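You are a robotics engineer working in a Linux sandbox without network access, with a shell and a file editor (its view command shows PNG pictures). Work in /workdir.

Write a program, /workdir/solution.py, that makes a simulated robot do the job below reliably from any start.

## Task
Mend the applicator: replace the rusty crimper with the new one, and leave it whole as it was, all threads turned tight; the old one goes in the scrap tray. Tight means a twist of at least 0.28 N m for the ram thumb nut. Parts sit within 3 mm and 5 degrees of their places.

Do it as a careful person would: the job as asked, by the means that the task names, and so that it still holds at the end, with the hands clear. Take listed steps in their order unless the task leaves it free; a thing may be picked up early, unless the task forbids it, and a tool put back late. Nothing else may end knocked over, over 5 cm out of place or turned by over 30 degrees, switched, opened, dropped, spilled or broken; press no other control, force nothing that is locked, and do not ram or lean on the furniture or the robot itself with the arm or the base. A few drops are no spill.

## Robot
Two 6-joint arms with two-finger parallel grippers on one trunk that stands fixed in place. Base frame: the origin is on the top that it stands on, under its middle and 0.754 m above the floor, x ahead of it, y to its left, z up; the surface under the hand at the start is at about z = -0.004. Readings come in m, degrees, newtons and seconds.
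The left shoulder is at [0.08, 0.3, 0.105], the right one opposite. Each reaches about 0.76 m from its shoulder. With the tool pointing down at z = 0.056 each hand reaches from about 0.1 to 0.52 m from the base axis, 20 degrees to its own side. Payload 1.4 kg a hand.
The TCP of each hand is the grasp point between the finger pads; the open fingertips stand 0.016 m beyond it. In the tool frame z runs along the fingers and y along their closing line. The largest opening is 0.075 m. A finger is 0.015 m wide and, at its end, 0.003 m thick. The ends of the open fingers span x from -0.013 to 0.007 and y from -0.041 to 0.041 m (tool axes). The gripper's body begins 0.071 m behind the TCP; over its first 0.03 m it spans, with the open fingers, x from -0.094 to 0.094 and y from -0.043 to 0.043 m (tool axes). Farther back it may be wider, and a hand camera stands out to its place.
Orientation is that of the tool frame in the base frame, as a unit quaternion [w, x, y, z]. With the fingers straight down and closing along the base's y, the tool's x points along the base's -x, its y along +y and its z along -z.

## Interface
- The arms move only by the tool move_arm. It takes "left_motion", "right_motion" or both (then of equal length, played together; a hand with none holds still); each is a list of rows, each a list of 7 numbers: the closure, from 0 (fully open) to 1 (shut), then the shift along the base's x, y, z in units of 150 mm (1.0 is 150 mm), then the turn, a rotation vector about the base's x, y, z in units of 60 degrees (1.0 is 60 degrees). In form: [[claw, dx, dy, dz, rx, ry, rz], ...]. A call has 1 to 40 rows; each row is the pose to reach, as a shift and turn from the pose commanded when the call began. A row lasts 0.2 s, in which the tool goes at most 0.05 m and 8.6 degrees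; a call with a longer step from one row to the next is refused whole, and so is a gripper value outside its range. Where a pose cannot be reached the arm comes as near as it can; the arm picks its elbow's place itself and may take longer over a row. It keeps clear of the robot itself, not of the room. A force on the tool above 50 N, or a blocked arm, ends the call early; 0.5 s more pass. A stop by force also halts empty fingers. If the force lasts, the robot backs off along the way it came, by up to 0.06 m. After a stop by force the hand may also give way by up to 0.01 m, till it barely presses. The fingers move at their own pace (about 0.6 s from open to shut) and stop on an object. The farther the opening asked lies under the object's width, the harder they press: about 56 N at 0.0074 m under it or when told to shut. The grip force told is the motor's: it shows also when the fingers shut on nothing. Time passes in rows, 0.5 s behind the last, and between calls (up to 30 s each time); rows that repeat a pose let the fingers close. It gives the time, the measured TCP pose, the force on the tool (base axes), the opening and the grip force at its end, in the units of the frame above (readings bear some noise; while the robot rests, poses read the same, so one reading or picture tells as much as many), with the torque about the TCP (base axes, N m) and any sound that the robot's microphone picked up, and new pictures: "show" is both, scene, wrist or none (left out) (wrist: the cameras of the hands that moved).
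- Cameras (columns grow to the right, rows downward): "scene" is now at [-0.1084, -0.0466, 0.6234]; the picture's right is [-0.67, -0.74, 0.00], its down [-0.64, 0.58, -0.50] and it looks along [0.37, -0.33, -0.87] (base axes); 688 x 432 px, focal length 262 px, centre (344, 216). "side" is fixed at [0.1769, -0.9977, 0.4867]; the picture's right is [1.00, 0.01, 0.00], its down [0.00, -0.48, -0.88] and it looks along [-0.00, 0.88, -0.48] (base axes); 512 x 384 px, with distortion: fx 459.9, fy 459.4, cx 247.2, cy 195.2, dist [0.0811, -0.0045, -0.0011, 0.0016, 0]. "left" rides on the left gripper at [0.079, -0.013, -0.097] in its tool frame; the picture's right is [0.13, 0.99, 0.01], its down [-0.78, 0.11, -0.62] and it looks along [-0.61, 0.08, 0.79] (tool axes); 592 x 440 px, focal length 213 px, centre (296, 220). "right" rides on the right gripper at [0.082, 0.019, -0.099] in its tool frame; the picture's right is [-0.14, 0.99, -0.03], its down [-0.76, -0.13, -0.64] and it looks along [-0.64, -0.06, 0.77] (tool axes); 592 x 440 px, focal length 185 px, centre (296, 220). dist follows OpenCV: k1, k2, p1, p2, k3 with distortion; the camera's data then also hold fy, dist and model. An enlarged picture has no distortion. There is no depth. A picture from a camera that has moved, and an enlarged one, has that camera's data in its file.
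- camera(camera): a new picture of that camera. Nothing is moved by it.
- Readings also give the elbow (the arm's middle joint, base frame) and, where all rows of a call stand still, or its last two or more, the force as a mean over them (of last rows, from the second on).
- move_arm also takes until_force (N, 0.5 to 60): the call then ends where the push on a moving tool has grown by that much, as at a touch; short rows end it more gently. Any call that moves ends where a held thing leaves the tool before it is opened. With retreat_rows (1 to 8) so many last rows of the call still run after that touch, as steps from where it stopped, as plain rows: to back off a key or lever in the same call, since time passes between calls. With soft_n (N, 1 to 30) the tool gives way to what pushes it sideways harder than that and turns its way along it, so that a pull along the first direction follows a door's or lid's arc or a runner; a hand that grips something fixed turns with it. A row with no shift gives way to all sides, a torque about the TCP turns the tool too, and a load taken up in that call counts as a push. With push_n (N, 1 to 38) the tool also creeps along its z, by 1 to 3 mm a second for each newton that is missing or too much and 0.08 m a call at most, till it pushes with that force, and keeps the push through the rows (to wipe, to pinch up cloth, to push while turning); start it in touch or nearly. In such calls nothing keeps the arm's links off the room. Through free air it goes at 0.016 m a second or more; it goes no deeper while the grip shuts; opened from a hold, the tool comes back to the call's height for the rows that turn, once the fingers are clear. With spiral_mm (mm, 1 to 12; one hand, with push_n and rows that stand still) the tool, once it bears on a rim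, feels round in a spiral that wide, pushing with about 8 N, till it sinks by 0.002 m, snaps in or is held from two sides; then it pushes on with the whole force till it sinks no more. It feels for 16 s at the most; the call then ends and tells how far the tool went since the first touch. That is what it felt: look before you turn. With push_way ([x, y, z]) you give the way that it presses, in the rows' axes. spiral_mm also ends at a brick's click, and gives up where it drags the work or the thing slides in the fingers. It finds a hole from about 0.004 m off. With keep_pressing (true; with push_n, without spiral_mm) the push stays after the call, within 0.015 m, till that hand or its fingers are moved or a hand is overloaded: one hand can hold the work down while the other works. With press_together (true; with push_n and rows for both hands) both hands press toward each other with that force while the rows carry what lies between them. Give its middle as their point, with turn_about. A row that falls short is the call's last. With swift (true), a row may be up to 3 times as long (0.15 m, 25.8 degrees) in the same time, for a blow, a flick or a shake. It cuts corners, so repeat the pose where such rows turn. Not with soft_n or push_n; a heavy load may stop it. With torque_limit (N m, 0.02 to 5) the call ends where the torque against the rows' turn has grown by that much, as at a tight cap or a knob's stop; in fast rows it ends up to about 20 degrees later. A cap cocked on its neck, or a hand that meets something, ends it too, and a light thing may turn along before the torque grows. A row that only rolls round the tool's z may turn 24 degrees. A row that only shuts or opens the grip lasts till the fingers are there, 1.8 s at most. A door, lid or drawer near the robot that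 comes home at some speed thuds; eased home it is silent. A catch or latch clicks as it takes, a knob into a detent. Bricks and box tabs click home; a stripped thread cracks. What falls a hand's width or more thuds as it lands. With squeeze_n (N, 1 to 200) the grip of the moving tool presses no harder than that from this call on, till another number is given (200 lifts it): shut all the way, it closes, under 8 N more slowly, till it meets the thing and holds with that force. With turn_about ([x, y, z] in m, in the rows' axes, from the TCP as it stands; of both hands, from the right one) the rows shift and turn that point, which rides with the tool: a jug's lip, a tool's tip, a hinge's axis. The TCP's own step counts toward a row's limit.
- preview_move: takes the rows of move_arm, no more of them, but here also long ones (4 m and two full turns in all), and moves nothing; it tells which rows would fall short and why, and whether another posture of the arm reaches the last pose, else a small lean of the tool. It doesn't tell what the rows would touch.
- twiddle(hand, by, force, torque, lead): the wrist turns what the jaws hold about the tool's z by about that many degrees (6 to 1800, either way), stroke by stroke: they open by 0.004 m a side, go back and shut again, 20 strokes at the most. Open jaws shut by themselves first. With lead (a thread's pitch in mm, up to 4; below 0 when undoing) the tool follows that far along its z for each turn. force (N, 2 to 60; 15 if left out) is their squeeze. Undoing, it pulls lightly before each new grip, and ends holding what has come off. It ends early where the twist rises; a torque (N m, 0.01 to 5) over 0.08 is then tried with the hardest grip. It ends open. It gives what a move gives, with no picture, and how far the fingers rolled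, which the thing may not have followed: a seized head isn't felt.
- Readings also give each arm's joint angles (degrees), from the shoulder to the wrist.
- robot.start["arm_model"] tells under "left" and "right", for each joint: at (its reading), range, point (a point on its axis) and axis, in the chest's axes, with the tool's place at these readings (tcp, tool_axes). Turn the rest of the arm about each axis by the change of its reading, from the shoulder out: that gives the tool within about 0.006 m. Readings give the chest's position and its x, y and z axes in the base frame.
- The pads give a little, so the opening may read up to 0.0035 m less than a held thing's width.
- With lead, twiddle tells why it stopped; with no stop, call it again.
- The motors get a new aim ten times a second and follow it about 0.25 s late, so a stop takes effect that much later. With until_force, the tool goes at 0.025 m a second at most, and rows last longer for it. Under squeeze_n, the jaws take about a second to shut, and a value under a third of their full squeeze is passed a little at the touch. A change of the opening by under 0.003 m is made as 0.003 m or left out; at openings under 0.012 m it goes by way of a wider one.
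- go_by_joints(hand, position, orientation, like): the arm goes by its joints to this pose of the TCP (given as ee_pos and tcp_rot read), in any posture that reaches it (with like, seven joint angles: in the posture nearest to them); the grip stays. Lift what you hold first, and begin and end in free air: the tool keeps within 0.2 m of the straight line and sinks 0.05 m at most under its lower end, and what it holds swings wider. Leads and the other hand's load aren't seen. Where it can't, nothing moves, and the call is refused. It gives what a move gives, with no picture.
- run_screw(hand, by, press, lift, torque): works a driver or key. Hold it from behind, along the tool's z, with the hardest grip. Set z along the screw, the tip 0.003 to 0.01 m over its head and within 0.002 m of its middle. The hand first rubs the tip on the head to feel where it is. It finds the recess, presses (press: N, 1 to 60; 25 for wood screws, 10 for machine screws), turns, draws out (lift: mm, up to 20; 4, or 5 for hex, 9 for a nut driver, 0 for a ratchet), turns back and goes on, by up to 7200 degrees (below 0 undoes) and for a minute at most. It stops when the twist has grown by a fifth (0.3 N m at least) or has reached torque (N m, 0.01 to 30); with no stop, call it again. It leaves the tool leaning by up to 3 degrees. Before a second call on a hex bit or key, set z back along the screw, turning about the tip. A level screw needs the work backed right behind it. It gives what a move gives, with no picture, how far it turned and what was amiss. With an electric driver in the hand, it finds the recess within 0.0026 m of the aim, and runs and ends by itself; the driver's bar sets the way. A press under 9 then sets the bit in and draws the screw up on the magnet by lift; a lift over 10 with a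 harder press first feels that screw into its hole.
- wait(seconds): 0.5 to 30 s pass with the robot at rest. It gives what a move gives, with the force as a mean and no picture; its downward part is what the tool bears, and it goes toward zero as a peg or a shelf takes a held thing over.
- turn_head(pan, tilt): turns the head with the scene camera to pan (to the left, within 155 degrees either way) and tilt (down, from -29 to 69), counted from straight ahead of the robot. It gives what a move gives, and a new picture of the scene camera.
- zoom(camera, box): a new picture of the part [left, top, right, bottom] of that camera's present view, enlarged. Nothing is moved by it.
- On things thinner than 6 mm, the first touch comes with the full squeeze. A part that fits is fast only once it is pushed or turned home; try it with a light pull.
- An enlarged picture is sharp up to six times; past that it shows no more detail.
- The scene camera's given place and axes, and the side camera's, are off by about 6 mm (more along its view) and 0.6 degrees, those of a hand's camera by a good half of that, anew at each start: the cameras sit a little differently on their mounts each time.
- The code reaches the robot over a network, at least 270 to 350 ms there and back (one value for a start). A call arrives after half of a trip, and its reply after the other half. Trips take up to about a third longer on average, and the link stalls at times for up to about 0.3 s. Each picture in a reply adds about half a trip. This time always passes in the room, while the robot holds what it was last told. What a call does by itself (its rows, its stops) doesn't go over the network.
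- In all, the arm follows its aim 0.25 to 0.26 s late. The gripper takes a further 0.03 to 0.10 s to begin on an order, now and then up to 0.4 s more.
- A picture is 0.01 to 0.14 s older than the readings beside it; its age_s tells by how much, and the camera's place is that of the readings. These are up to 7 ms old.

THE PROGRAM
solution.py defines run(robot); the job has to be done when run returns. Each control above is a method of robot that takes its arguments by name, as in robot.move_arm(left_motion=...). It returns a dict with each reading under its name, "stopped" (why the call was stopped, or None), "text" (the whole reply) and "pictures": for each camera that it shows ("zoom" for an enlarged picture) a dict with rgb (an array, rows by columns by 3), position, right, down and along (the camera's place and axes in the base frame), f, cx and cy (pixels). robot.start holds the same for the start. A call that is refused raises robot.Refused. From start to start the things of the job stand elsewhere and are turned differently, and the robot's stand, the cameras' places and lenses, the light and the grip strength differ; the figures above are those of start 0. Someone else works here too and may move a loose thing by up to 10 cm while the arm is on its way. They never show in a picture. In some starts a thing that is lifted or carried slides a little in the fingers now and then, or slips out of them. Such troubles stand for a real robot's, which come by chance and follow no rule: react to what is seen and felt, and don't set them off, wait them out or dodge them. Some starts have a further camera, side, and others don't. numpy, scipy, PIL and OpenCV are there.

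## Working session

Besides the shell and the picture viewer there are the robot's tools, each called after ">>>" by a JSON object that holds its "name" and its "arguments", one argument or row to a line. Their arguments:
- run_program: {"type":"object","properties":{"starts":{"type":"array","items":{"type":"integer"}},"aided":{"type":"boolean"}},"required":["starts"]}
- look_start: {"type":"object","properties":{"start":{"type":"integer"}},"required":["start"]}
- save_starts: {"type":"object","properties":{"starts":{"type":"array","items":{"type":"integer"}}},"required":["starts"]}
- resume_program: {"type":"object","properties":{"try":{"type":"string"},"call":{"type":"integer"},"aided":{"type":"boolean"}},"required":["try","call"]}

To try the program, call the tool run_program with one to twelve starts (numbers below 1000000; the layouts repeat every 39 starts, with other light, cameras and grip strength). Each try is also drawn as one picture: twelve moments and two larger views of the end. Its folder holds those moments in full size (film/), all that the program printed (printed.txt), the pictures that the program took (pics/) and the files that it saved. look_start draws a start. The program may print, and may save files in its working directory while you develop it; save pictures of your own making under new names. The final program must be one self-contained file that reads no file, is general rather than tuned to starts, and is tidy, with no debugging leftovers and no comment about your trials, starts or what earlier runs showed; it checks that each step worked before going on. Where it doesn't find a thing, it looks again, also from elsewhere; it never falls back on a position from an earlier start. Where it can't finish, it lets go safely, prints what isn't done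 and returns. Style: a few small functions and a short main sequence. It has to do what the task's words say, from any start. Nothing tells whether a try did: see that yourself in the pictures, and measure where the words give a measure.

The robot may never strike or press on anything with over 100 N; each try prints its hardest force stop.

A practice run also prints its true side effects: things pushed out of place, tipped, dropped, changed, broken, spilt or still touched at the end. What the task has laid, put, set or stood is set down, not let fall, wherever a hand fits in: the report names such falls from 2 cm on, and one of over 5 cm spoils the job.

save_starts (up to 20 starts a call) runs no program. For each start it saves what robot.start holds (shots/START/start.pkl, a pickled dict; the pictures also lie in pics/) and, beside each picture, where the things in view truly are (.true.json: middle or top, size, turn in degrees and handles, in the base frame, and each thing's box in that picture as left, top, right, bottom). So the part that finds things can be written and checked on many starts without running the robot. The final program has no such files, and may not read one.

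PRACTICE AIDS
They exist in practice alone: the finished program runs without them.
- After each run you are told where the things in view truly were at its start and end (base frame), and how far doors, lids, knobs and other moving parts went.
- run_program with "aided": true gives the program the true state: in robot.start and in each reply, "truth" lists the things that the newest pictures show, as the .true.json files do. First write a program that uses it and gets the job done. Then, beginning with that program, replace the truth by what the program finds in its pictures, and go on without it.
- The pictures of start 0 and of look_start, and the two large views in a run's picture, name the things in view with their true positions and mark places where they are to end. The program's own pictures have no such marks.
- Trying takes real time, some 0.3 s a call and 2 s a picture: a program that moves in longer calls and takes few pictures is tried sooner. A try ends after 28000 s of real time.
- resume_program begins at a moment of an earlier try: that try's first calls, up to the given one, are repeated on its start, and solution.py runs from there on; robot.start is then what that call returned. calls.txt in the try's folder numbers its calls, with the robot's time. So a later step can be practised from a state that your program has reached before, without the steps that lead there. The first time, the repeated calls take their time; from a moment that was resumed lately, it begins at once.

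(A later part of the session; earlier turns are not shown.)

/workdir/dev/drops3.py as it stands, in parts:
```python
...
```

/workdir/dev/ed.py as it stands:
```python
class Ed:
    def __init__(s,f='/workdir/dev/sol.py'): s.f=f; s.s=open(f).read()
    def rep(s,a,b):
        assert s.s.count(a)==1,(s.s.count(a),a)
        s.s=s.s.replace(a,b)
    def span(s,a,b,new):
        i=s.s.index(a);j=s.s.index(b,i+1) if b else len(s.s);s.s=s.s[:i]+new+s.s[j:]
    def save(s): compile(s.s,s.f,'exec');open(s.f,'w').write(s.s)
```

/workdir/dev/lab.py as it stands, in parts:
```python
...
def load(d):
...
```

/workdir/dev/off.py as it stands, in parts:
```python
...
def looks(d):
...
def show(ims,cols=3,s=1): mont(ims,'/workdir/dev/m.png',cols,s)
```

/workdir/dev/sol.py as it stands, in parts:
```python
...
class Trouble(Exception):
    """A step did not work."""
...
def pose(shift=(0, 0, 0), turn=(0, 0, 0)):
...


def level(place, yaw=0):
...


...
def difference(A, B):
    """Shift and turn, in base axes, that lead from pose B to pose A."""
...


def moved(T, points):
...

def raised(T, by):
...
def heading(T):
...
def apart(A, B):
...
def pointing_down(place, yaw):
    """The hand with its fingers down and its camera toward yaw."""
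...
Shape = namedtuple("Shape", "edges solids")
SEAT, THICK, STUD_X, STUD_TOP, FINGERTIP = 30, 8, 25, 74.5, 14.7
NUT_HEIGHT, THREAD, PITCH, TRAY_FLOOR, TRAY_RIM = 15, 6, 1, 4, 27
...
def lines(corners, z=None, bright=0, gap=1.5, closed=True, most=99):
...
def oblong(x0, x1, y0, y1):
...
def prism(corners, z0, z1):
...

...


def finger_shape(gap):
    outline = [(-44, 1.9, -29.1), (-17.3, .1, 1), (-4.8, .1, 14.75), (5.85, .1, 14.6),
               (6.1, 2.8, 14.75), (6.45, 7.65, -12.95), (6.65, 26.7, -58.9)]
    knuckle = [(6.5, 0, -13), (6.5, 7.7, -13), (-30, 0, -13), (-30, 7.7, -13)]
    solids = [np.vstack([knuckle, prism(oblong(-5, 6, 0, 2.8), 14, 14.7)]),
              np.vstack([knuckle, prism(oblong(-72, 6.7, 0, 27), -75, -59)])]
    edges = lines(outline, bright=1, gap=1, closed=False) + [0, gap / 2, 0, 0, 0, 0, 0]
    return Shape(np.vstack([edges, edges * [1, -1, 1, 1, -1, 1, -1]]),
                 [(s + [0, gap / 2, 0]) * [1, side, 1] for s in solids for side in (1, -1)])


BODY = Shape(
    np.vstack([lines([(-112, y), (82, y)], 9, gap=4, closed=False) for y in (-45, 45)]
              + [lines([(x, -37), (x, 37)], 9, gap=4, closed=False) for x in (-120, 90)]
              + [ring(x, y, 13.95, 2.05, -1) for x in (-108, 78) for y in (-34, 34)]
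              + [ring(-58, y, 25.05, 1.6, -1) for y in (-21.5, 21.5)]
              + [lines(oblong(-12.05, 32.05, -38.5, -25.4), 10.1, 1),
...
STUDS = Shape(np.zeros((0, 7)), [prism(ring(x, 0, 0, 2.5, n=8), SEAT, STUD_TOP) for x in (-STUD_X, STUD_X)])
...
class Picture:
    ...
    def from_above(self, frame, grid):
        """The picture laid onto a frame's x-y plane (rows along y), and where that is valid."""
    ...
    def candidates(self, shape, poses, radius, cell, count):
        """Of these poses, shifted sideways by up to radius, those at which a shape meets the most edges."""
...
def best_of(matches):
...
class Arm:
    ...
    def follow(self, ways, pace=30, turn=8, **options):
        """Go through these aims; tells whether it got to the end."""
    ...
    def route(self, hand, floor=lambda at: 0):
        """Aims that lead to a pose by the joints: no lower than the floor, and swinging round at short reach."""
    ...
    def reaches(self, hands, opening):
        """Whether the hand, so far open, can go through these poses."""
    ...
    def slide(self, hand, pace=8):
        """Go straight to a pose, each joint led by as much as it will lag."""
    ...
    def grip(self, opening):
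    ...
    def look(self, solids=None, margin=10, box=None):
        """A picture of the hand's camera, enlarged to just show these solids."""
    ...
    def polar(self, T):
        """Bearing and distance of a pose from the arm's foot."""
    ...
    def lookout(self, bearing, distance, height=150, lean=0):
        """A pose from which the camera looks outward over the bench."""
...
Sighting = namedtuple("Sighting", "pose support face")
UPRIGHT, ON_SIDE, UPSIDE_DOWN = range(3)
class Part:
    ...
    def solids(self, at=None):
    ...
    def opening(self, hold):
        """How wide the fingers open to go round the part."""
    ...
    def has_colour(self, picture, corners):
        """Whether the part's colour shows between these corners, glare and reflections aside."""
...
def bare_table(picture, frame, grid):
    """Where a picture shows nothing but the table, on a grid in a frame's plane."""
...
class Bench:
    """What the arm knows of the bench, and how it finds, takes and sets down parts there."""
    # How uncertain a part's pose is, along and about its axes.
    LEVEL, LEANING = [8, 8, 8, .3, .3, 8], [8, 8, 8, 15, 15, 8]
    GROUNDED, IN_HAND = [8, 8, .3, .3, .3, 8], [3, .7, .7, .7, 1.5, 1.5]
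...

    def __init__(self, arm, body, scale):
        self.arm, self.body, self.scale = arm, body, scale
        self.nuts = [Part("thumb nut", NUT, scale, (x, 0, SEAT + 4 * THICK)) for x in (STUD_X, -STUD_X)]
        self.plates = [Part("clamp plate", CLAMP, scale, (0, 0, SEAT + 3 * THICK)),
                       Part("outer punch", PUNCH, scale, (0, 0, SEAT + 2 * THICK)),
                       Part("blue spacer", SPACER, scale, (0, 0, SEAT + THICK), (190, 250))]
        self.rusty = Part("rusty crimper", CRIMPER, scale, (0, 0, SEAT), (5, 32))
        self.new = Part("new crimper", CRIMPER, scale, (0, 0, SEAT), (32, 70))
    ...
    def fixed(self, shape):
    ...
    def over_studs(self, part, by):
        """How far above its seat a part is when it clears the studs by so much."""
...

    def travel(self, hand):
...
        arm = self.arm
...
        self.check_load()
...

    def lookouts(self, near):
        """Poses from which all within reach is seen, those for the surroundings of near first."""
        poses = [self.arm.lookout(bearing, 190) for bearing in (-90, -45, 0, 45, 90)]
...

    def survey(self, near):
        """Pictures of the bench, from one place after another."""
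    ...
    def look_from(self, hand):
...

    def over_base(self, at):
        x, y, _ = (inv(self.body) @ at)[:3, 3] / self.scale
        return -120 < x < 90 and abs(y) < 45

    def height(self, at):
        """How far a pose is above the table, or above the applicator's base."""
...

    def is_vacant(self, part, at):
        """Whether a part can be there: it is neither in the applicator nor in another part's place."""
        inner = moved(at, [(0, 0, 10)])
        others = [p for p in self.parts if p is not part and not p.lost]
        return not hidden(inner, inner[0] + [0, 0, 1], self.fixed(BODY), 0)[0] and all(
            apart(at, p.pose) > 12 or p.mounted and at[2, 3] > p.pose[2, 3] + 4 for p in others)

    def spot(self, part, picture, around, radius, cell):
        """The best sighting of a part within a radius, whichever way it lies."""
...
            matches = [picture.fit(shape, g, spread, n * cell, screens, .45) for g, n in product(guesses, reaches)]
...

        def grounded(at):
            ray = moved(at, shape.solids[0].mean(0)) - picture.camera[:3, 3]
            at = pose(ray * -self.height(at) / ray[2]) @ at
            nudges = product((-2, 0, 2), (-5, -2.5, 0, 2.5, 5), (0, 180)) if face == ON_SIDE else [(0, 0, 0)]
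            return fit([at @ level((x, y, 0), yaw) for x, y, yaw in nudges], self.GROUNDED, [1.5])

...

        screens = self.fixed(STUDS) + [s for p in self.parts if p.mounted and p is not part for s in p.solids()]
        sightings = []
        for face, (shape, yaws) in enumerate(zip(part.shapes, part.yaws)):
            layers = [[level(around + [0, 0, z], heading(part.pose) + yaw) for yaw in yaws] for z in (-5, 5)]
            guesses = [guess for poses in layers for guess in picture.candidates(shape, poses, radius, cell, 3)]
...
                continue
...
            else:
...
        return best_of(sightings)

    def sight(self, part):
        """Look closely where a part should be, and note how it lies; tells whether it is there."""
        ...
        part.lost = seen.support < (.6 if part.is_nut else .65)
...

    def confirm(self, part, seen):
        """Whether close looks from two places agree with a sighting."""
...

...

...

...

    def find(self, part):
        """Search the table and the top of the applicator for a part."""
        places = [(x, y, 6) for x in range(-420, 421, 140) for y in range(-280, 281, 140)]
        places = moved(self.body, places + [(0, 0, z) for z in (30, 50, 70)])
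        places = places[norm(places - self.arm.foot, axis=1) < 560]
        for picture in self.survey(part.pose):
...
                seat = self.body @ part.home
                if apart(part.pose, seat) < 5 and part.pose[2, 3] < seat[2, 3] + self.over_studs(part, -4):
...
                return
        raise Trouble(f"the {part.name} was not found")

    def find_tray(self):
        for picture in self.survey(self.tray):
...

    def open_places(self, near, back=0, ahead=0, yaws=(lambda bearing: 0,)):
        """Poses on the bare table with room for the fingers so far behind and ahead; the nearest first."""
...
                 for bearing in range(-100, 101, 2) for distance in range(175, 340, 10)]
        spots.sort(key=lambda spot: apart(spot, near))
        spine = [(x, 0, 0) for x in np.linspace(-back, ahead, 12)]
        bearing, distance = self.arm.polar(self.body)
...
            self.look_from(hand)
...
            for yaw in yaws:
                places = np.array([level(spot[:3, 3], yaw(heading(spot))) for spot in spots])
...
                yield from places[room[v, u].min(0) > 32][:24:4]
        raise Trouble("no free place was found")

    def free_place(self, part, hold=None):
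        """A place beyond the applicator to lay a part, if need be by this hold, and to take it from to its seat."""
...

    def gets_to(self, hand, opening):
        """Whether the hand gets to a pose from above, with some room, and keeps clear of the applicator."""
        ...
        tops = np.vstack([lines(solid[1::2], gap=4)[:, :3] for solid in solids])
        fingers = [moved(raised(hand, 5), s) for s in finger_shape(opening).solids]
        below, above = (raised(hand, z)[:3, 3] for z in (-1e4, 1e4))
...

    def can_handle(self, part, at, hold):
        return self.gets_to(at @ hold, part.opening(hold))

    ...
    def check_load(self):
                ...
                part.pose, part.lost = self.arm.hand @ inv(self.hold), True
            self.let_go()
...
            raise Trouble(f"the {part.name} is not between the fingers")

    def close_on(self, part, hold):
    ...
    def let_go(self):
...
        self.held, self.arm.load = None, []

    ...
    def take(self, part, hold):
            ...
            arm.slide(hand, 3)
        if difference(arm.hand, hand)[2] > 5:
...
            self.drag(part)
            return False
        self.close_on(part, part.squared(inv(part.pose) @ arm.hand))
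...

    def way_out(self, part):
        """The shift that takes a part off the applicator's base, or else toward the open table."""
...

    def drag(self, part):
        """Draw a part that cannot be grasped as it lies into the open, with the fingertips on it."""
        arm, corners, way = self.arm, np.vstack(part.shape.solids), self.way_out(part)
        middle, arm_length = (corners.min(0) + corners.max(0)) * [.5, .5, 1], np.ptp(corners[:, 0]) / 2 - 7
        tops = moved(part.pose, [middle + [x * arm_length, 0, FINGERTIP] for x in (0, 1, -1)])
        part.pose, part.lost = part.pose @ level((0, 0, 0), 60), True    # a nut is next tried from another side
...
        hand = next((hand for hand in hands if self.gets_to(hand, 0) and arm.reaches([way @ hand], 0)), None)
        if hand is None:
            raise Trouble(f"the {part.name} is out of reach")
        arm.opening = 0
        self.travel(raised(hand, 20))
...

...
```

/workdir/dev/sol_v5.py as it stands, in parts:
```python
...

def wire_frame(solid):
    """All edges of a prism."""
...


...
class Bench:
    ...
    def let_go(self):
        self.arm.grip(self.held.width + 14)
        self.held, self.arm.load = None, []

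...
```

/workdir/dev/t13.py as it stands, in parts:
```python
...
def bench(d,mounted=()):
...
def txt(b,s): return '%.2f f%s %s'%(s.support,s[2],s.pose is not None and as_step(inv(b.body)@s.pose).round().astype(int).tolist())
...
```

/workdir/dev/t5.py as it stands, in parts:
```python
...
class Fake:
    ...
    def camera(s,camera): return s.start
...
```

View /workdir/dev/m.png

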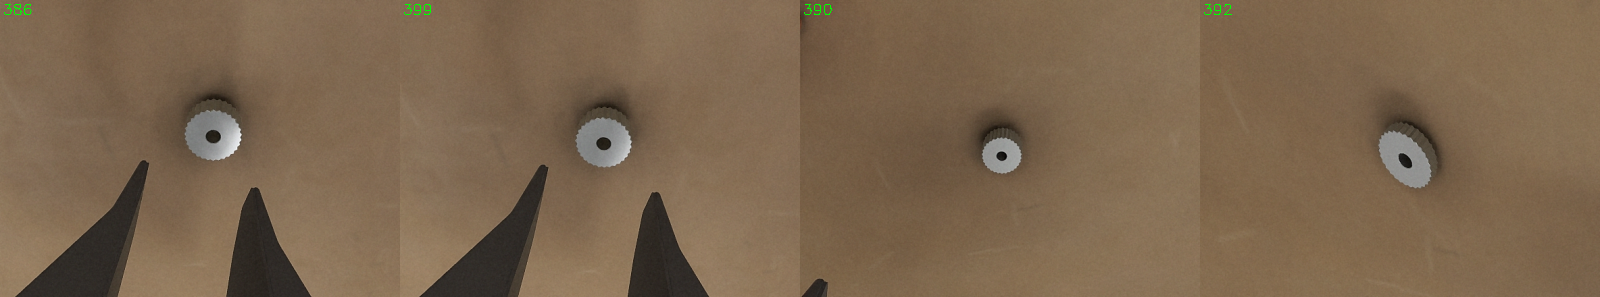

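```bash
cd /workdir/dev && python - <<'E'
from ed import Ed
e=Ed()
e.span('''def wire_frame(solid):''','''def finger_shape''','''def wire_frame(plate):
    """A plate with the edges of all its sides."""
    across = [lines(pair, closed=False) for pair in plate.solids[0].reshape(-1, 2, 3)]
    return Shape(np.vstack([plate.edges, plate.edges * [1, 1, 0, 1, 1, 1, 1], *across]), plate.solids)


''')
e.span('''    def travel(self, hand):''','''    def lookouts(self''','''    def travel(self, hand):
        """Go to a pose over everything; slowly near the arm's own foot."""
        arm = self.arm
        arm.follow(arm.route(hand, self.floor), 25 if min(arm.polar(arm.hand)[1], arm.polar(hand)[1]) > 150 else 10)
        self.check_load()
        if "force" in (arm.reply["stopped"] or ""):
            raise Trouble("the hand met something on its way")

''')
e.span('''    def spot(self, part''','''    def sight(self''','''    def spot(self, part, picture, around, radius, cell):
        """The best sighting of a part within a radius, whichever way it lies."""
        def fit(guesses, spread, reaches=(2, 4), doubt=0):
            matches = [picture.fit(shape, g, spread, n * cell, screens, .45) for g, n in product(guesses, reaches)]
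            best = best_of(m for m in matches if self.is_vacant(part, m.pose))
            return Sighting(best.pose, best.support - doubt, face)

        def grounded(at):
            ray = moved(at, shape.solids[0].mean(0)) - picture.camera[:3, 3]
            at = pose(ray * -self.height(at) / ray[2]) @ at
            nudges = product((-2, 0, 2), (-5, -2.5, 0, 2.5, 5), (0, 180)) if face == ON_SIDE else [(0, 0, 0)]
            return fit([at @ level((x, y, 0), yaw) for x, y, yaw in nudges], self.GROUNDED, [1.5])

        def leaning(at):
            guesses = [at @ pose((0, y + roll / 8, 0), (roll, 0, 0)) for roll in (-35, 0, 35) for y in (-4, 0, 4)]
            return fit(guesses, self.LEANING, doubt=.1)

        screens = self.fixed(STUDS) + [s for p in self.parts if p.mounted and p is not part for s in p.solids()]
        sightings = []
        for face, (shape, yaws) in enumerate(zip(part.shapes, part.yaws)):
            layers = [[level(around + [0, 0, z], heading(part.pose) + yaw) for yaw in yaws] for z in (-5, 5)]
            guesses = [guess for poses in layers for guess in picture.candidates(shape, poses, radius, cell, 3)]
            seen = fit([g for g in guesses if part.has_colour(picture, moved(g, shape.solids[0]))], self.LEVEL)
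            if seen.support < .35:
                continue
            if face == ON_SIDE or part.is_nut and (self.height(seen.pose) < 4 or not self.over_base(seen.pose)):
                sightings += [grounded(seen.pose)]
                sightings += [seen._replace(support=seen.support - .1)] * (abs(self.height(seen.pose)) < 9).item()
            else:
                sightings += [seen, leaning(seen.pose)]
        return best_of(sightings)

''')
e.span('''    def find(self, part):''','''    def find_tray(self''','''    def cells(self, points):
        return ((points - self.arm.foot)[..., :2] - self.GRID[0]).astype("i4") // 2

    def room(self):
        """Look at the table; gives for each cell of the grid how far it is bare all round."""
        bare = bare_table(self.arm.look(), pose((*self.arm.foot[:2], self.body[2, 3])), self.GRID).astype("u1")
        cv2.fillConvexPoly(bare, self.cells(self.fixed(BODY)[0][::2]), 0)
        return 2 * cv2.distanceTransform(bare, cv2.DIST_L2, 5)

    def on_bench(self, at, room):
        """Whether a pose is by bare table, on the applicator or in the tray, and not in a bin or a drawing."""
        u, v = self.cells(at[:3, 3])
        return room[v - 22:v + 23, u - 22:u + 23].max(initial=0) > 12 or self.over_base(at) or apart(at, self.tray) < 70

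    def find(self, part):
        """Search the table and the top of the applicator for a part."""
        places = [(x, y, 6) for x in range(-420, 421, 140) for y in range(-280, 281, 140)]
        places = moved(self.body, places + [(0, 0, z) for z in (30, 50, 70)])
        places = places[norm(places - self.arm.foot, axis=1) < 560]
        for picture in self.survey(part.pose):
            sightings, room = [self.spot(part, picture, place, 72, 1.8) for place in places], self.room()
            sightings = [seen for seen in sightings if seen.support > .5 and self.on_bench(seen.pose, room)]
            if any(self.confirm(part, seen) for seen in sorted(sightings, key=lambda s: -s.support)[:3]):
                seat = self.body @ part.home
                if apart(part.pose, seat) < 5 and part.pose[2, 3] < seat[2, 3] + self.over_studs(part, -4):
                    part.pose, part.face, part.mounted = seat, UPRIGHT, True
                return
        raise Trouble(f"the {part.name} was not found")

''')
e.span('''    def open_places(self''','''    def free_place(self''','''    def open_places(self, near, back=0, ahead=0, yaws=(lambda bearing: 0,)):
        """Poses on the bare table with room for the fingers so far behind and ahead; the nearest first."""
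        spots = [level((*self.arm.foot[:2], self.body[2, 3]), bearing) @ pose((distance, 0, 0))
                 for bearing in range(-100, 101, 2) for distance in range(175, 340, 10)]
        spots.sort(key=lambda spot: apart(spot, near))
        spine = [(x, 0, 0) for x in np.linspace(-back, ahead, 12)]
        bearing, distance = self.arm.polar(self.body)
        for hand in [self.arm.lookout(bearing, distance + 75)] + self.lookouts(near):
            self.look_from(hand)
            room = self.room()
            for yaw in yaws:
                places = np.array([level(spot[:3, 3], yaw(heading(spot))) for spot in spots])
                u, v = self.cells(np.array([moved(place, spine) for place in places])).T
                yield from places[room[v, u].min(0) > 32][:24:4]
        raise Trouble("no free place was found")

''')
e.rep('''[3, .7, .7, .7, 1.5, 1.5]
''','''[3, .7, .7, .7, 1.5, 1.5]
    GRID = np.arange(-600, 600, 2.)    # of the table, about the arm's foot
''')
e.rep('''            self.let_go()
            raise Trouble(f"the {part.name} is not between the fingers")
''','''            self.let_go()
            self.arm.slide(raised(self.arm.hand, 25))
            raise Trouble(f"the {part.name} is not between the fingers")
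''')
e.rep('''        self.arm.grip(self.held.width + 14)
''','''        self.arm.grip(min(75, max(self.held.width, self.arm.gap) + 14))
''')
e.rep('''        if difference(arm.hand, hand)[2] > 5:
            self.drag(part)
''','''        if difference(arm.hand, hand)[2] > 5:
            arm.slide(raised(hand, 30))
            self.drag(part)
''')
e.rep('''        hands = [pointing_down(top, arm.polar(part.pose)[0] + 180 + roll)
                 for top in tops for roll in sorted(range(-105, 106, 15), key=abs)]
''','''        yaws = sorted(range(0, 360, 15), key=lambda yaw: abs(np.sin(np.radians(yaw))))
        hands = [pointing_down(top, heading(self.body) + yaw) for top in tops for yaw in yaws]
''')
e.save()
E
awk 'length>120{print FILENAME": "FNR}' sol.py; python - <<'E'
from t14 import *
L=load('/workdir/runs/027_start1001');print(repr(L[274][3]['stopped']))
d='027_start1003';b=bench(d,(3,4,5));P={p.n:p for p in looks(d)}
for n in (386,399): print(txt(b,b.spot(b.nuts[0],P[n],moved(b.body,(-390,-68,1)),40,1.2)))
d='027_start1000';b=bench(d,(3,4,5));ims=[];P={p.n:p for p in looks(d)}
c=moved(b.body,(93,58,0))
for n in (280,282,284,286,298,310,324,332,407,434):
    s=b.spot(b.plates[0],P[n],c+[0,0,6],72,1.8);print(n,txt(b,s))
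# table maps
for d,ns in (('027_start1000',(280,282)),('026_start126',None),('027_start154',None),('027_start1001',None)):
    b=bench(d);Q=[p for p in looks(d) if p.tag.startswith('free_place')]
    for p in ([P[n] for n in ns] if ns else [Q[0],Q[4]]):
        b.arm.look=lambda:p;room=b.room()
        im,valid=p.from_above(pose((*b.arm.foot[:2],b.body[2,3])),b.GRID);im=(im*valid[...,None]).astype('u1')
        ok=cv2.dilate((room>12).astype('u1'),np.ones((45,45)))
        im[(ok-cv2.erode(ok,np.ones((3,3))))>0]=(0,255,0);im[room>32,2]=255
        ims.append(im[100:500,250:600])
show(ims,4)
E
```

```text
'stopped in row 4 (left hand): the force on the tool passed its limit at 117 N (the readings are from after the stop); the commanded pose is now the measured one'Traceback (most recent call last):
  File "<stdin>", line 3, in <module>
  File "/workdir/dev/t13.py", line 4, in bench
    a,J=pickle.load(open(sorted(glob.glob(f'/workdir/runs/{d}/job*.pkl'))[0],'rb'));arm=Arm.__new__(Arm);arm.__dict__.update(a);b=Repair(arm,J['body'],J['scale'])
                                                                                                                                  ~~~~~~^^^^^^^^^^^^^^^^^^^^^^^^^^
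  File "/workdir/dev/sol.py", line 702, in __init__
    self.plates = [Part("clamp plate", CLAMP, scale, (0, 0, SEAT + 3 * THICK)),
                   ~~~~^^^^^^^^^^^^^^^^^^^^^^^^^^^^^^^^^^^^^^^^^^^^^^^^^^^^^^^
  File "/workdir/dev/sol.py", line 615, in __init__
    faces = [shape, upset(wire_frame(shape.solids[0]), (90, 0, 0))]
                          ~~~~~~~~~~^^^^^^^^^^^^^^^^^
  File "/workdir/dev/sol.py", line 139, in wire_frame
    across = [lines(pair, closed=False) for pair in plate.solids[0].reshape(-1, 2, 3)]
                                                    ^^^^^^^^^^^^
AttributeError: 'numpy.ndarray' object has no attribute 'solids'
```

View /workdir/dev/m.png

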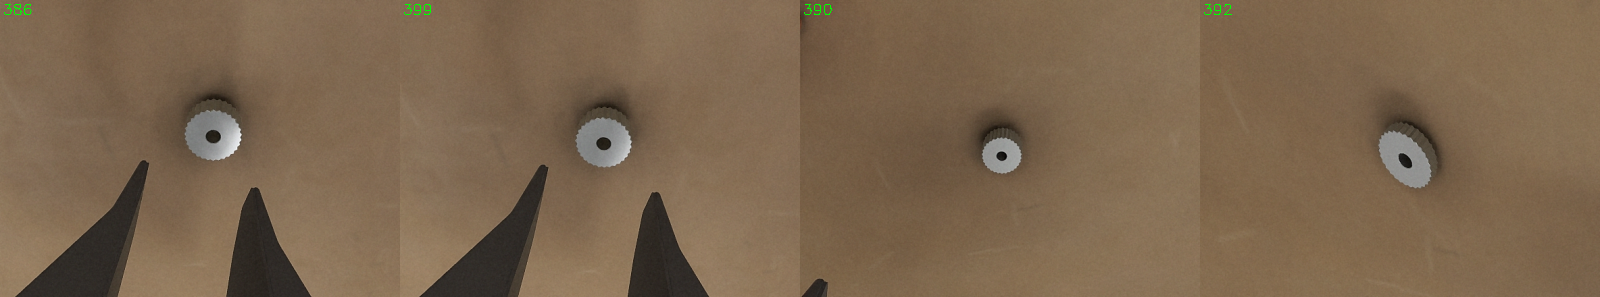

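```bash
cd /workdir/dev && python - <<'E'
from ed import Ed
e=Ed()
e.rep("wire_frame(shape.solids[0])","wire_frame(shape)")
e.rep('''                sightings += [grounded(seen.pose)]
                sightings += [seen._replace(support=seen.support - .1)] * (abs(self.height(seen.pose)) < 9).item()
''','''                sightings.append(grounded(seen.pose))
                if abs(self.height(seen.pose)) < 9:
                    sightings.append(seen._replace(support=seen.support - .1))
''')
e.save()
E
cat > t17.py <<'E'
from t14 import *
d='027_start1003';b=bench(d,(3,4,5));P={p.n:p for p in looks(d)}
for n in (386,399): print(txt(b,b.spot(b.nuts[0],P[n],moved(b.body,(-390,-68,1)),40,1.2)))
d='027_start1000';b=bench(d,(3,4,5));ims=[];P={p.n:p for p in looks(d)}
c=moved(b.body,(93,58,0))
for n in (280,282,284,286,298,310,324,332,407,434):
    s=b.spot(b.plates[0],P[n],c+[0,0,6],72,1.8);print(n,txt(b,s))
# table maps
for d,ns in (('027_start1000',(280,282)),('026_start126',None),('027_start154',None),('027_start1001',None)):
    b=bench(d);Q=[p for p in looks(d) if p.tag.startswith('free_place')]
    for p in ([P[n] for n in ns] if ns else [Q[0],Q[4]]):
        b.arm.look=lambda:p;room=b.room()
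        im,valid=p.from_above(pose((*b.arm.foot[:2],b.body[2,3])),b.GRID);im=(im*valid[...,None]).astype('u1')
        ok=cv2.dilate((room>12).astype('u1'),np.ones((45,45)))
        im[(ok-cv2.erode(ok,np.ones((3,3))))>0]=(0,255,0);im[room>32,2]=255
        ims.append(im[100:500,250:600])
show(ims,4)
E
python t17.py
```

```text
0.90 f0 [-392, -69, -4, 0, 0, 0]
0.90 f0 [-391, -68, -5, 0, 0, 0]
280 0.89 f0 [91, 55, 10, -27, 7, -23]
282 0.90 f0 [93, 57, 6, -28, 7, -24]
284 0.90 f0 [92, 57, 6, -28, 7, -24]
286 0.86 f0 [92, 55, 8, -29, 7, -24]
298 0.86 f0 [93, 56, 7, -29, 6, -25]
310 0.88 f0 [92, 55, 8, -28, 6, -24]
324 0.89 f0 [92, 57, 6, -28, 6, -25]
332 0.89 f0 [92, 57, 6, -28, 6, -25]
407 0.38 f0 [71, 84, -11, 0, 0, 70]
434 0.87 f0 [92, 58, 6, -30, 6, -25]
```

View /workdir/dev/m.png

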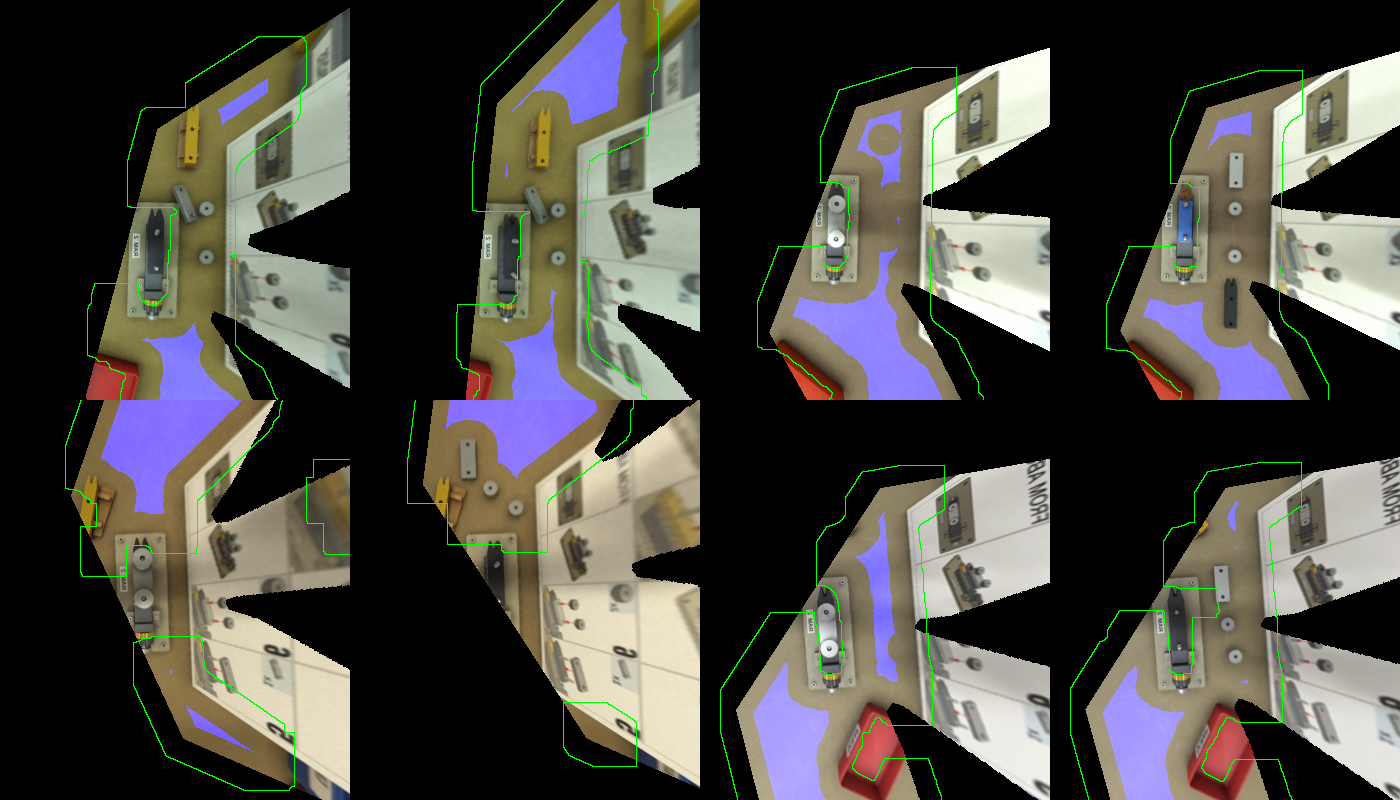

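```bash
cd /workdir/dev && python - <<'E'
from ed import Ed
e=Ed()
e.rep('''    def over_base(self, at):
        x, y, _ = (inv(self.body) @ at)[:3, 3] / self.scale
        return -120 < x < 90 and abs(y) < 45
''','''    def over_base(self, at, margin=0):
        x, y, _ = (inv(self.body) @ at)[:3, 3] / self.scale
        return abs(x + 15) < 105 + margin and abs(y) < 45 + margin
''')
e.rep('''        return room[v - 22:v + 23, u - 22:u + 23].max(initial=0) > 12 or self.over_base(at) or apart(at, self.tray) < 70
''','''        around = room[v - 20:v + 21, u - 20:u + 21]
        return np.any(around > 12) or self.over_base(at, 35) or apart(at, self.tray) < 70
''')
e.span('''    def gets_to(self''','''        fingers = [moved(raised(hand, 5)''','''    def gets_to(self, part, hand, opening):
        """Whether the hand gets to a pose at a part from above, with some room, and keeps clear of all else."""
        solids = self.fixed(BODY) + self.fixed(STUDS) + [s for p in self.others(part) for s in p.solids()]
        rim = moved(self.tray, prism(oblong(-75, 75, -45, 45), 0, TRAY_RIM - TRAY_FLOOR))
        tops = np.vstack([lines(solid[1::2], gap=4)[:, :3] for solid in solids + [rim]])
''')
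e.rep("self.gets_to(at @ hold, part.opening(hold))","self.gets_to(part, at @ hold, part.opening(hold))")
e.rep('''    def is_vacant(self, part, at):''','''    def others(self, part):
        return [other for other in self.parts if other is not part and not other.lost]

    def is_vacant(self, part, at):''')
e.rep('''        others = [p for p in self.parts if p is not part and not p.lost]
''','')
e.rep("for p in others)","for p in self.others(part))")
e.rep("[s for p in self.parts if p.mounted and p is not part for s in p.solids()]","[s for p in self.others(part) if p.mounted for s in p.solids()]")
e.span('''    def drag(self, part):''','''        if hand is None:
            raise Trouble(f"the {part.name} is out of reach")
        arm.opening = 0''','''    def drag(self, part):
        """Draw a part that cannot be grasped as it lies into the open, with the fingertips on it."""
        arm, corners, way = self.arm, np.vstack(part.shape.solids), self.way_out(part)
        middle, end = (corners.min(0) + corners.max(0)) * [.5, .5, 1], np.ptp(corners[:, 0]) / 2 - 7
        tops = moved(part.pose, [middle + [x, 0, 0] for x in (0, end, -end)]) + [0, 0, FINGERTIP]
        part.pose, part.lost = part.pose @ level((0, 0, 0), 60), True    # a nut is next tried from another side
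        yaws = sorted(range(0, 360, 15), key=lambda yaw: abs(np.sin(np.radians(yaw))))
        hands = [pointing_down(top, heading(self.body) + yaw) for top in tops for yaw in yaws]
        hand = next((hand for hand in hands if self.gets_to(part, hand, 0) and arm.reaches([way @ hand], 0)), None)
''')
e.save()
E
awk 'length>120{print FILENAME": "FNR}' sol.py; python t15.py | head -1; cp drops3.py ../solution.py; cp sol.py sol_v6.py
```

```text
91 good 70 t 44.50765347480774
```

>>> {"name": "run_program", "arguments": {
  "starts": [1004,1005,1006,1007,1008,1009],
  "aided": true
}}

```text
start 1004: the program ran to its end; ended at 1907 s after 879 calls; force stops 0; side effects: ar spacer was dropped, not set down; picture: runs/028_start1004/film.png
truly, at the start (base frame, m): crimper middle [0.05, 0.136, 0.009], turned -71.0 degrees; blue spacer middle [0.216, 0.221, 0.037], turned -89.0 degrees; outer punch middle [0.216, 0.206, 0.045], turned -89.0 degrees; clamp plate middle [0.216, 0.221, 0.054], turned -89.0 degrees; ram thumb nut middle [0.215, 0.248, 0.069], turned 0.0 degrees; ram thumb nut middle [0.216, 0.194, 0.068], turned 165.0 degrees; rusty crimper middle [0.216, 0.203, 0.028], turned -89.0 degrees; scrap tray top [0.11, 0.484, -0.004], turned -141.0 degrees; leaflet middle [0.488, 0.233, 0.122], turned -86.0 degrees; dowels bin middle [0.612, -0.236, 0.051], turned -88.0 degrees; anvils bin middle [0.616, -0.398, 0.051], turned -88.0 degrees; scrap tray middle [0.11, 0.484, 0.006], turned -141.0 degrees; spacers bin middle [0.608, -0.075, 0.051], turned -89.0 degrees; crimper rest middle [0.049, 0.14, -0.002], turned -71.0 degrees; guides bin middle [0.593, 0.537, 0.051], turned -89.0 degrees
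truly, at the end (base frame, m): crimper middle [0.05, 0.136, 0.009], turned -71.0 degrees; blue spacer middle [0.283, 0.283, -0.004], turned -90.0 degrees; outer punch middle [0.271, 0.058, -0.004], turned -89.0 degrees; clamp plate middle [0.353, 0.145, -0.004], turned -89.0 degrees; ram thumb nut middle [0.315, 0.289, 0.0], turned 111.0 degrees; ram thumb nut middle [0.314, 0.225, 0.0], turned -162.0 degrees; rusty crimper middle [0.217, 0.203, 0.028], turned -89.0 degrees; scrap tray top [0.11, 0.484, -0.004], turned -141.0 degrees; dowels bin middle [0.612, -0.236, 0.051], turned -88.0 degrees; scrap tray middle [0.11, 0.484, 0.006], turned -141.0 degrees; leaflet middle [0.488, 0.233, 0.122], turned -86.0 degrees; anvils bin middle [0.616, -0.398, 0.051], turned -88.0 degrees; spacers bin middle [0.608, -0.075, 0.051], turned -89.0 degrees; crimper rest middle [0.049, 0.14, -0.002], turned -71.0 degrees; guides bin middle [0.593, 0.537, 0.051], turned -89.0 degrees
Trying again: the thumb nut is not between the fingers.
Trying again: the thumb nut is not between the fingers.
Trying again: the clamp plate is not between the fingers.
Trying again: the blue spacer is not between the fingers.
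Trying again: the blue spacer could not be grasped.
Trying again: the blue spacer could not be grasped.
Trying again: the blue spacer could not be grasped.
The repair is not finished: the blue spacer could not be grasped.
real 1404

start 1005: the program ran to its end; ended at 2034 s after 991 calls; force stops 0; side effects: none; picture: runs/028_start1005/film.png
truly, at the start (base frame, m): crimper middle [0.332, 0.124, 0.013], turned -84.0 degrees; blue spacer middle [0.229, 0.348, 0.039], turned -86.0 degrees; outer punch middle [0.23, 0.333, 0.047], turned -86.0 degrees; clamp plate middle [0.229, 0.348, 0.055], turned -86.0 degrees; ram thumb nut middle [0.227, 0.373, 0.067], turned -86.0 degrees; ram thumb nut middle [0.23, 0.322, 0.068], turned 86.0 degrees; rusty crimper middle [0.23, 0.33, 0.031], turned -86.0 degrees; scrap tray top [0.158, 0.648, -0.001], turned -70.0 degrees; leaflet middle [0.483, 0.37, 0.124], turned -86.0 degrees; crimper rest middle [0.332, 0.128, 0.002], turned -84.0 degrees; anvils bin middle [0.654, -0.255, 0.06], turned -85.0 degrees; dowels bin middle [0.643, -0.094, 0.06], turned -86.0 degrees; spacers bin middle [0.633, 0.068, 0.06], turned -87.0 degrees; scrap tray middle [0.158, 0.648, 0.009], turned -70.0 degrees; guides bin middle [0.593, 0.679, 0.06], turned -87.0 degrees
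truly, at the end (base frame, m): crimper middle [0.332, 0.124, 0.013], turned -84.0 degrees; blue spacer middle [0.229, 0.348, 0.039], turned -86.0 degrees; outer punch middle [0.23, 0.333, 0.047], turned -86.0 degrees; clamp plate middle [0.229, 0.348, 0.055], turned -86.0 degrees; ram thumb nut middle [0.227, 0.373, 0.067], turned -86.0 degrees; ram thumb nut middle [0.194, 0.288, 0.016], turned -93.0 degrees; rusty crimper middle [0.23, 0.33, 0.031], turned -86.0 degrees; scrap tray top [0.158, 0.648, -0.001], turned -70.0 degrees; scrap tray middle [0.158, 0.648, 0.009], turned -70.0 degrees; anvils bin middle [0.654, -0.255, 0.06], turned -85.0 degrees; dowels bin middle [0.643, -0.094, 0.06], turned -86.0 degrees; leaflet middle [0.511, 0.366, 0.124], turned -79.0 degrees; crimper rest middle [0.332, 0.128, 0.002], turned -84.0 degrees; spacers bin middle [0.633, 0.068, 0.06], turned -87.0 degrees
Trying again: the thumb nut is not between the fingers.
Trying again: the thumb nut was not found.
Trying again: the thumb nut was not found.
Trying again: the thumb nut was not found.
The repair is not finished: the thumb nut was not found.
real 2233

start 1006: the program ran to its end; ended at 2388 s after 1075 calls; force stops 0; side effects: none; picture: runs/028_start1006/film.png
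truly, at the start (base frame, m): crimper middle [0.306, -0.021, 0.014], turned -130.0 degrees; blue spacer middle [0.267, 0.172, 0.043], turned -94.0 degrees; outer punch middle [0.266, 0.157, 0.052], turned -94.0 degrees; clamp plate middle [0.267, 0.172, 0.061], turned -94.0 degrees; ram thumb nut middle [0.269, 0.199, 0.074], turned -75.0 degrees; ram thumb nut middle [0.265, 0.145, 0.073], turned 49.0 degrees; rusty crimper middle [0.266, 0.154, 0.035], turned -94.0 degrees; scrap tray top [0.326, 0.417, 0.002], turned -128.0 degrees; scrap tray middle [0.326, 0.417, 0.011], turned -128.0 degrees; leaflet middle [0.565, 0.151, 0.128], turned -95.0 degrees; dowels bin middle [0.616, -0.323, 0.055], turned -94.0 degrees; spacers bin middle [0.628, -0.161, 0.055], turned -95.0 degrees; anvils bin middle [0.603, -0.484, 0.055], turned -94.0 degrees; crimper rest middle [0.308, -0.018, 0.004], turned -130.0 degrees; guides bin middle [0.675, 0.449, 0.055], turned -95.0 degrees; pawls bin middle [0.687, 0.611, 0.055], turned -95.0 degrees
truly, at the end (base frame, m): crimper middle [0.306, -0.021, 0.014], turned -130.0 degrees; blue spacer middle [0.267, 0.172, 0.043], turned -94.0 degrees; outer punch middle [0.266, 0.157, 0.052], turned -94.0 degrees; clamp plate middle [0.267, 0.172, 0.061], turned -94.0 degrees; ram thumb nut middle [0.116, 0.243, 0.011], turned -10.0 degrees; ram thumb nut middle [0.371, 0.151, 0.006], turned -138.0 degrees; rusty crimper middle [0.266, 0.154, 0.035], turned -94.0 degrees; scrap tray top [0.326, 0.417, 0.002], turned -128.0 degrees; scrap tray middle [0.326, 0.417, 0.011], turned -128.0 degrees; dowels bin middle [0.616, -0.323, 0.055], turned -94.0 degrees; spacers bin middle [0.628, -0.162, 0.055], turned -95.0 degrees; anvils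 bin middle [0.603, -0.484, 0.055], turned -94.0 degrees; crimper rest middle [0.308, -0.018, 0.004], turned -130.0 degrees; guides bin middle [0.675, 0.449, 0.055], turned -95.0 degrees
Trying again: the thumb nut is not between the fingers.
Trying again: the thumb nut is not between the fingers.
Trying again: the thumb nut could not be grasped.
Trying again: the thumb nut could not be grasped.
Trying again: the thumb nut could not be grasped.
The repair is not finished: the thumb nut could not be grasped.
real 1845

start 1007: the program ran to its end; ended at 2323 s after 1068 calls; force stops 0; side effects: none; picture: runs/028_start1007/film.png
truly, at the start (base frame, m): crimper middle [0.295, 0.148, 0.011], turned 65.0 degrees; blue spacer middle [0.233, 0.315, 0.037], turned -95.0 degrees; outer punch middle [0.231, 0.301, 0.045], turned -95.0 degrees; clamp plate middle [0.233, 0.315, 0.053], turned -95.0 degrees; ram thumb nut middle [0.235, 0.341, 0.065], turned -95.0 degrees; ram thumb nut middle [0.23, 0.29, 0.066], turned -136.0 degrees; rusty crimper middle [0.231, 0.298, 0.029], turned -95.0 degrees; scrap tray top [0.146, 0.466, -0.002], turned -127.0 degrees; leaflet middle [0.5, 0.293, 0.133], turned -95.0 degrees; anvils bin middle [0.563, -0.345, 0.054], turned -94.0 degrees; crimper rest middle [0.295, 0.165, 0.0], turned -116.0 degrees; dowels bin middle [0.576, -0.183, 0.054], turned -94.0 degrees; scrap tray middle [0.146, 0.466, 0.009], turned -127.0 degrees; spacers bin middle [0.59, -0.022, 0.054], turned -95.0 degrees; guides bin middle [0.642, 0.588, 0.054], turned -95.0 degrees
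truly, at the end (base frame, m): crimper middle [0.231, 0.299, 0.029], turned -95.0 degrees; blue spacer middle [0.232, 0.315, 0.037], turned -95.0 degrees; outer punch middle [0.231, 0.301, 0.045], turned -95.0 degrees; clamp plate middle [0.232, 0.315, 0.053], turned -95.0 degrees; ram thumb nut middle [0.327, 0.379, 0.001], turned -119.0 degrees; ram thumb nut middle [0.23, 0.29, 0.065], turned -7.0 degrees; rusty crimper middle [0.146, 0.461, 0.002], turned 53.0 degrees; scrap tray top [0.146, 0.466, -0.002], turned -127.0 degrees; scrap tray middle [0.146, 0.466, 0.009], turned -127.0 degrees; anvils bin middle [0.563, -0.345, 0.054], turned -94.0 degrees; dowels bin middle [0.576, -0.183, 0.054], turned -94.0 degrees; crimper rest middle [0.296, 0.165, 0.0], turned -115.0 degrees; spacers bin middle [0.59, -0.022, 0.054], turned -95.0 degrees; leaflet middle [0.524, 0.291, 0.133], turned -95.0 degrees
Trying again: the thumb nut is not between the fingers.
Trying again: the clamp plate is not between the fingers.
Trying again: the new crimper is not between the fingers.
Trying again: the blue spacer is not between the fingers.
Trying again: the thumb nut is not home.
Trying again: the thumb nut did not go onto the studs.
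Trying again: the thumb nut is not home.
Trying again: the thumb nut did not go onto the studs.
The repair is not finished: the thumb nut is not home.
real 1814

start 1008: the program ran to its end; ended at 2261 s after 1084 calls; force stops 0; side effects: ar nut1 on the floor; picture: runs/028_start1008/film.png
truly, at the start (base frame, m): crimper middle [0.126, 0.058, 0.012], turned -100.0 degrees; blue spacer middle [0.288, 0.153, 0.036], turned -96.0 degrees; outer punch middle [0.287, 0.14, 0.044], turned -96.0 degrees; clamp plate middle [0.288, 0.153, 0.051], turned -96.0 degrees; ram thumb nut middle [0.291, 0.178, 0.063], turned -96.0 degrees; ram thumb nut middle [0.286, 0.129, 0.063], turned -96.0 degrees; rusty crimper middle [0.287, 0.137, 0.028], turned -96.0 degrees; scrap tray top [0.335, 0.398, -0.001], turned -86.0 degrees; scrap tray middle [0.335, 0.398, 0.009], turned -86.0 degrees; leaflet middle [0.556, 0.127, 0.132], turned -96.0 degrees; dowels bin middle [0.627, -0.35, 0.058], turned -95.0 degrees; spacers bin middle [0.642, -0.188, 0.058], turned -96.0 degrees; anvils bin middle [0.611, -0.511, 0.058], turned -95.0 degrees; guides bin middle [0.701, 0.421, 0.058], turned -96.0 degrees; crimper rest middle [0.135, 0.057, 0.001], turned -72.0 degrees; pawls bin middle [0.717, 0.582, 0.058], turned -96.0 degrees
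truly, at the end (base frame, m): crimper middle [0.126, 0.058, 0.012], turned -100.0 degrees; blue spacer middle [0.288, 0.153, 0.036], turned -96.0 degrees; outer punch middle [0.287, 0.14, 0.044], turned -96.0 degrees; clamp plate middle [0.288, 0.153, 0.051], turned -96.0 degrees; ram thumb nut middle [0.291, 0.178, 0.063], turned -96.0 degrees; ram thumb nut middle [-0.617, 0.192, -0.743], turned 177.0 degrees; rusty crimper middle [0.287, 0.137, 0.028], turned -96.0 degrees; scrap tray top [0.335, 0.398, -0.001], turned -86.0 degrees; scrap tray middle [0.335, 0.398, 0.009], turned -86.0 degrees; dowels bin middle [0.627, -0.35, 0.058], turned -95.0 degrees; spacers bin middle [0.642, -0.193, 0.058], turned -97.0 degrees; anvils bin middle [0.611, -0.511, 0.058], turned -95.0 degrees; crimper rest middle [0.135, 0.057, 0.001], turned -72.0 degrees
Trying again: the thumb nut is not between the fingers.
Trying again: the thumb nut could not be grasped.
Trying again: the thumb nut could not be grasped.
Trying again: the thumb nut could not be grasped.
The repair is not finished: the thumb nut could not be grasped.
real 1785

start 1009: the program ran to its end; ended at 726 s after 312 calls; force stops 0; side effects: none; picture: runs/028_start1009/film.png
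truly, at the start (base frame, m): crimper middle [0.212, 0.073, 0.007], turned -99.0 degrees; blue spacer middle [0.245, 0.334, 0.03], turned -92.0 degrees; outer punch middle [0.245, 0.321, 0.037], turned -92.0 degrees; clamp plate middle [0.245, 0.334, 0.045], turned -92.0 degrees; ram thumb nut middle [0.246, 0.358, 0.057], turned -164.0 degrees; ram thumb nut middle [0.244, 0.31, 0.056], turned -92.0 degrees; rusty crimper middle [0.244, 0.318, 0.022], turned -92.0 degrees; scrap tray top [0.174, 0.554, -0.006], turned -125.0 degrees; leaflet middle [0.447, 0.329, 0.119], turned -92.0 degrees; anvils bin middle [0.61, -0.308, 0.048], turned -91.0 degrees; crimper rest middle [0.21, 0.087, -0.003], turned -91.0 degrees; dowels bin middle [0.615, -0.147, 0.048], turned -91.0 degrees; scrap tray middle [0.174, 0.554, 0.004], turned -125.0 degrees; spacers bin middle [0.62, 0.015, 0.048], turned -92.0 degrees
truly, at the end (base frame, m): crimper middle [0.212, 0.073, 0.007], turned -99.0 degrees; blue spacer middle [0.245, 0.334, 0.03], turned -92.0 degrees; outer punch middle [0.244, 0.321, 0.037], turned -92.0 degrees; clamp plate middle [0.245, 0.334, 0.045], turned -92.0 degrees; ram thumb nut middle [0.246, 0.358, 0.057], turned -164.0 degrees; ram thumb nut middle [0.333, 0.38, -0.003], turned 38.0 degrees; rusty crimper middle [0.244, 0.318, 0.022], turned -92.0 degrees; scrap tray middle [0.174, 0.554, 0.004], turned -125.0 degrees; anvils bin middle [0.61, -0.308, 0.048], turned -91.0 degrees; dowels bin middle [0.615, -0.147, 0.048], turned -91.0 degrees; leaflet middle [0.447, 0.329, 0.119], turned -92.0 degrees; spacers bin middle [0.62, 0.015, 0.048], turned -92.0 degrees; crimper rest middle [0.21, 0.087, -0.003], turned -91.0 degrees
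Trying again: the thumb nut is not between the fingers.
Trying again: no free place was found.
Trying again: no free place was found.
Trying again: no free place was found.
The repair is not finished: the hand did not get to its place.
real 518
```

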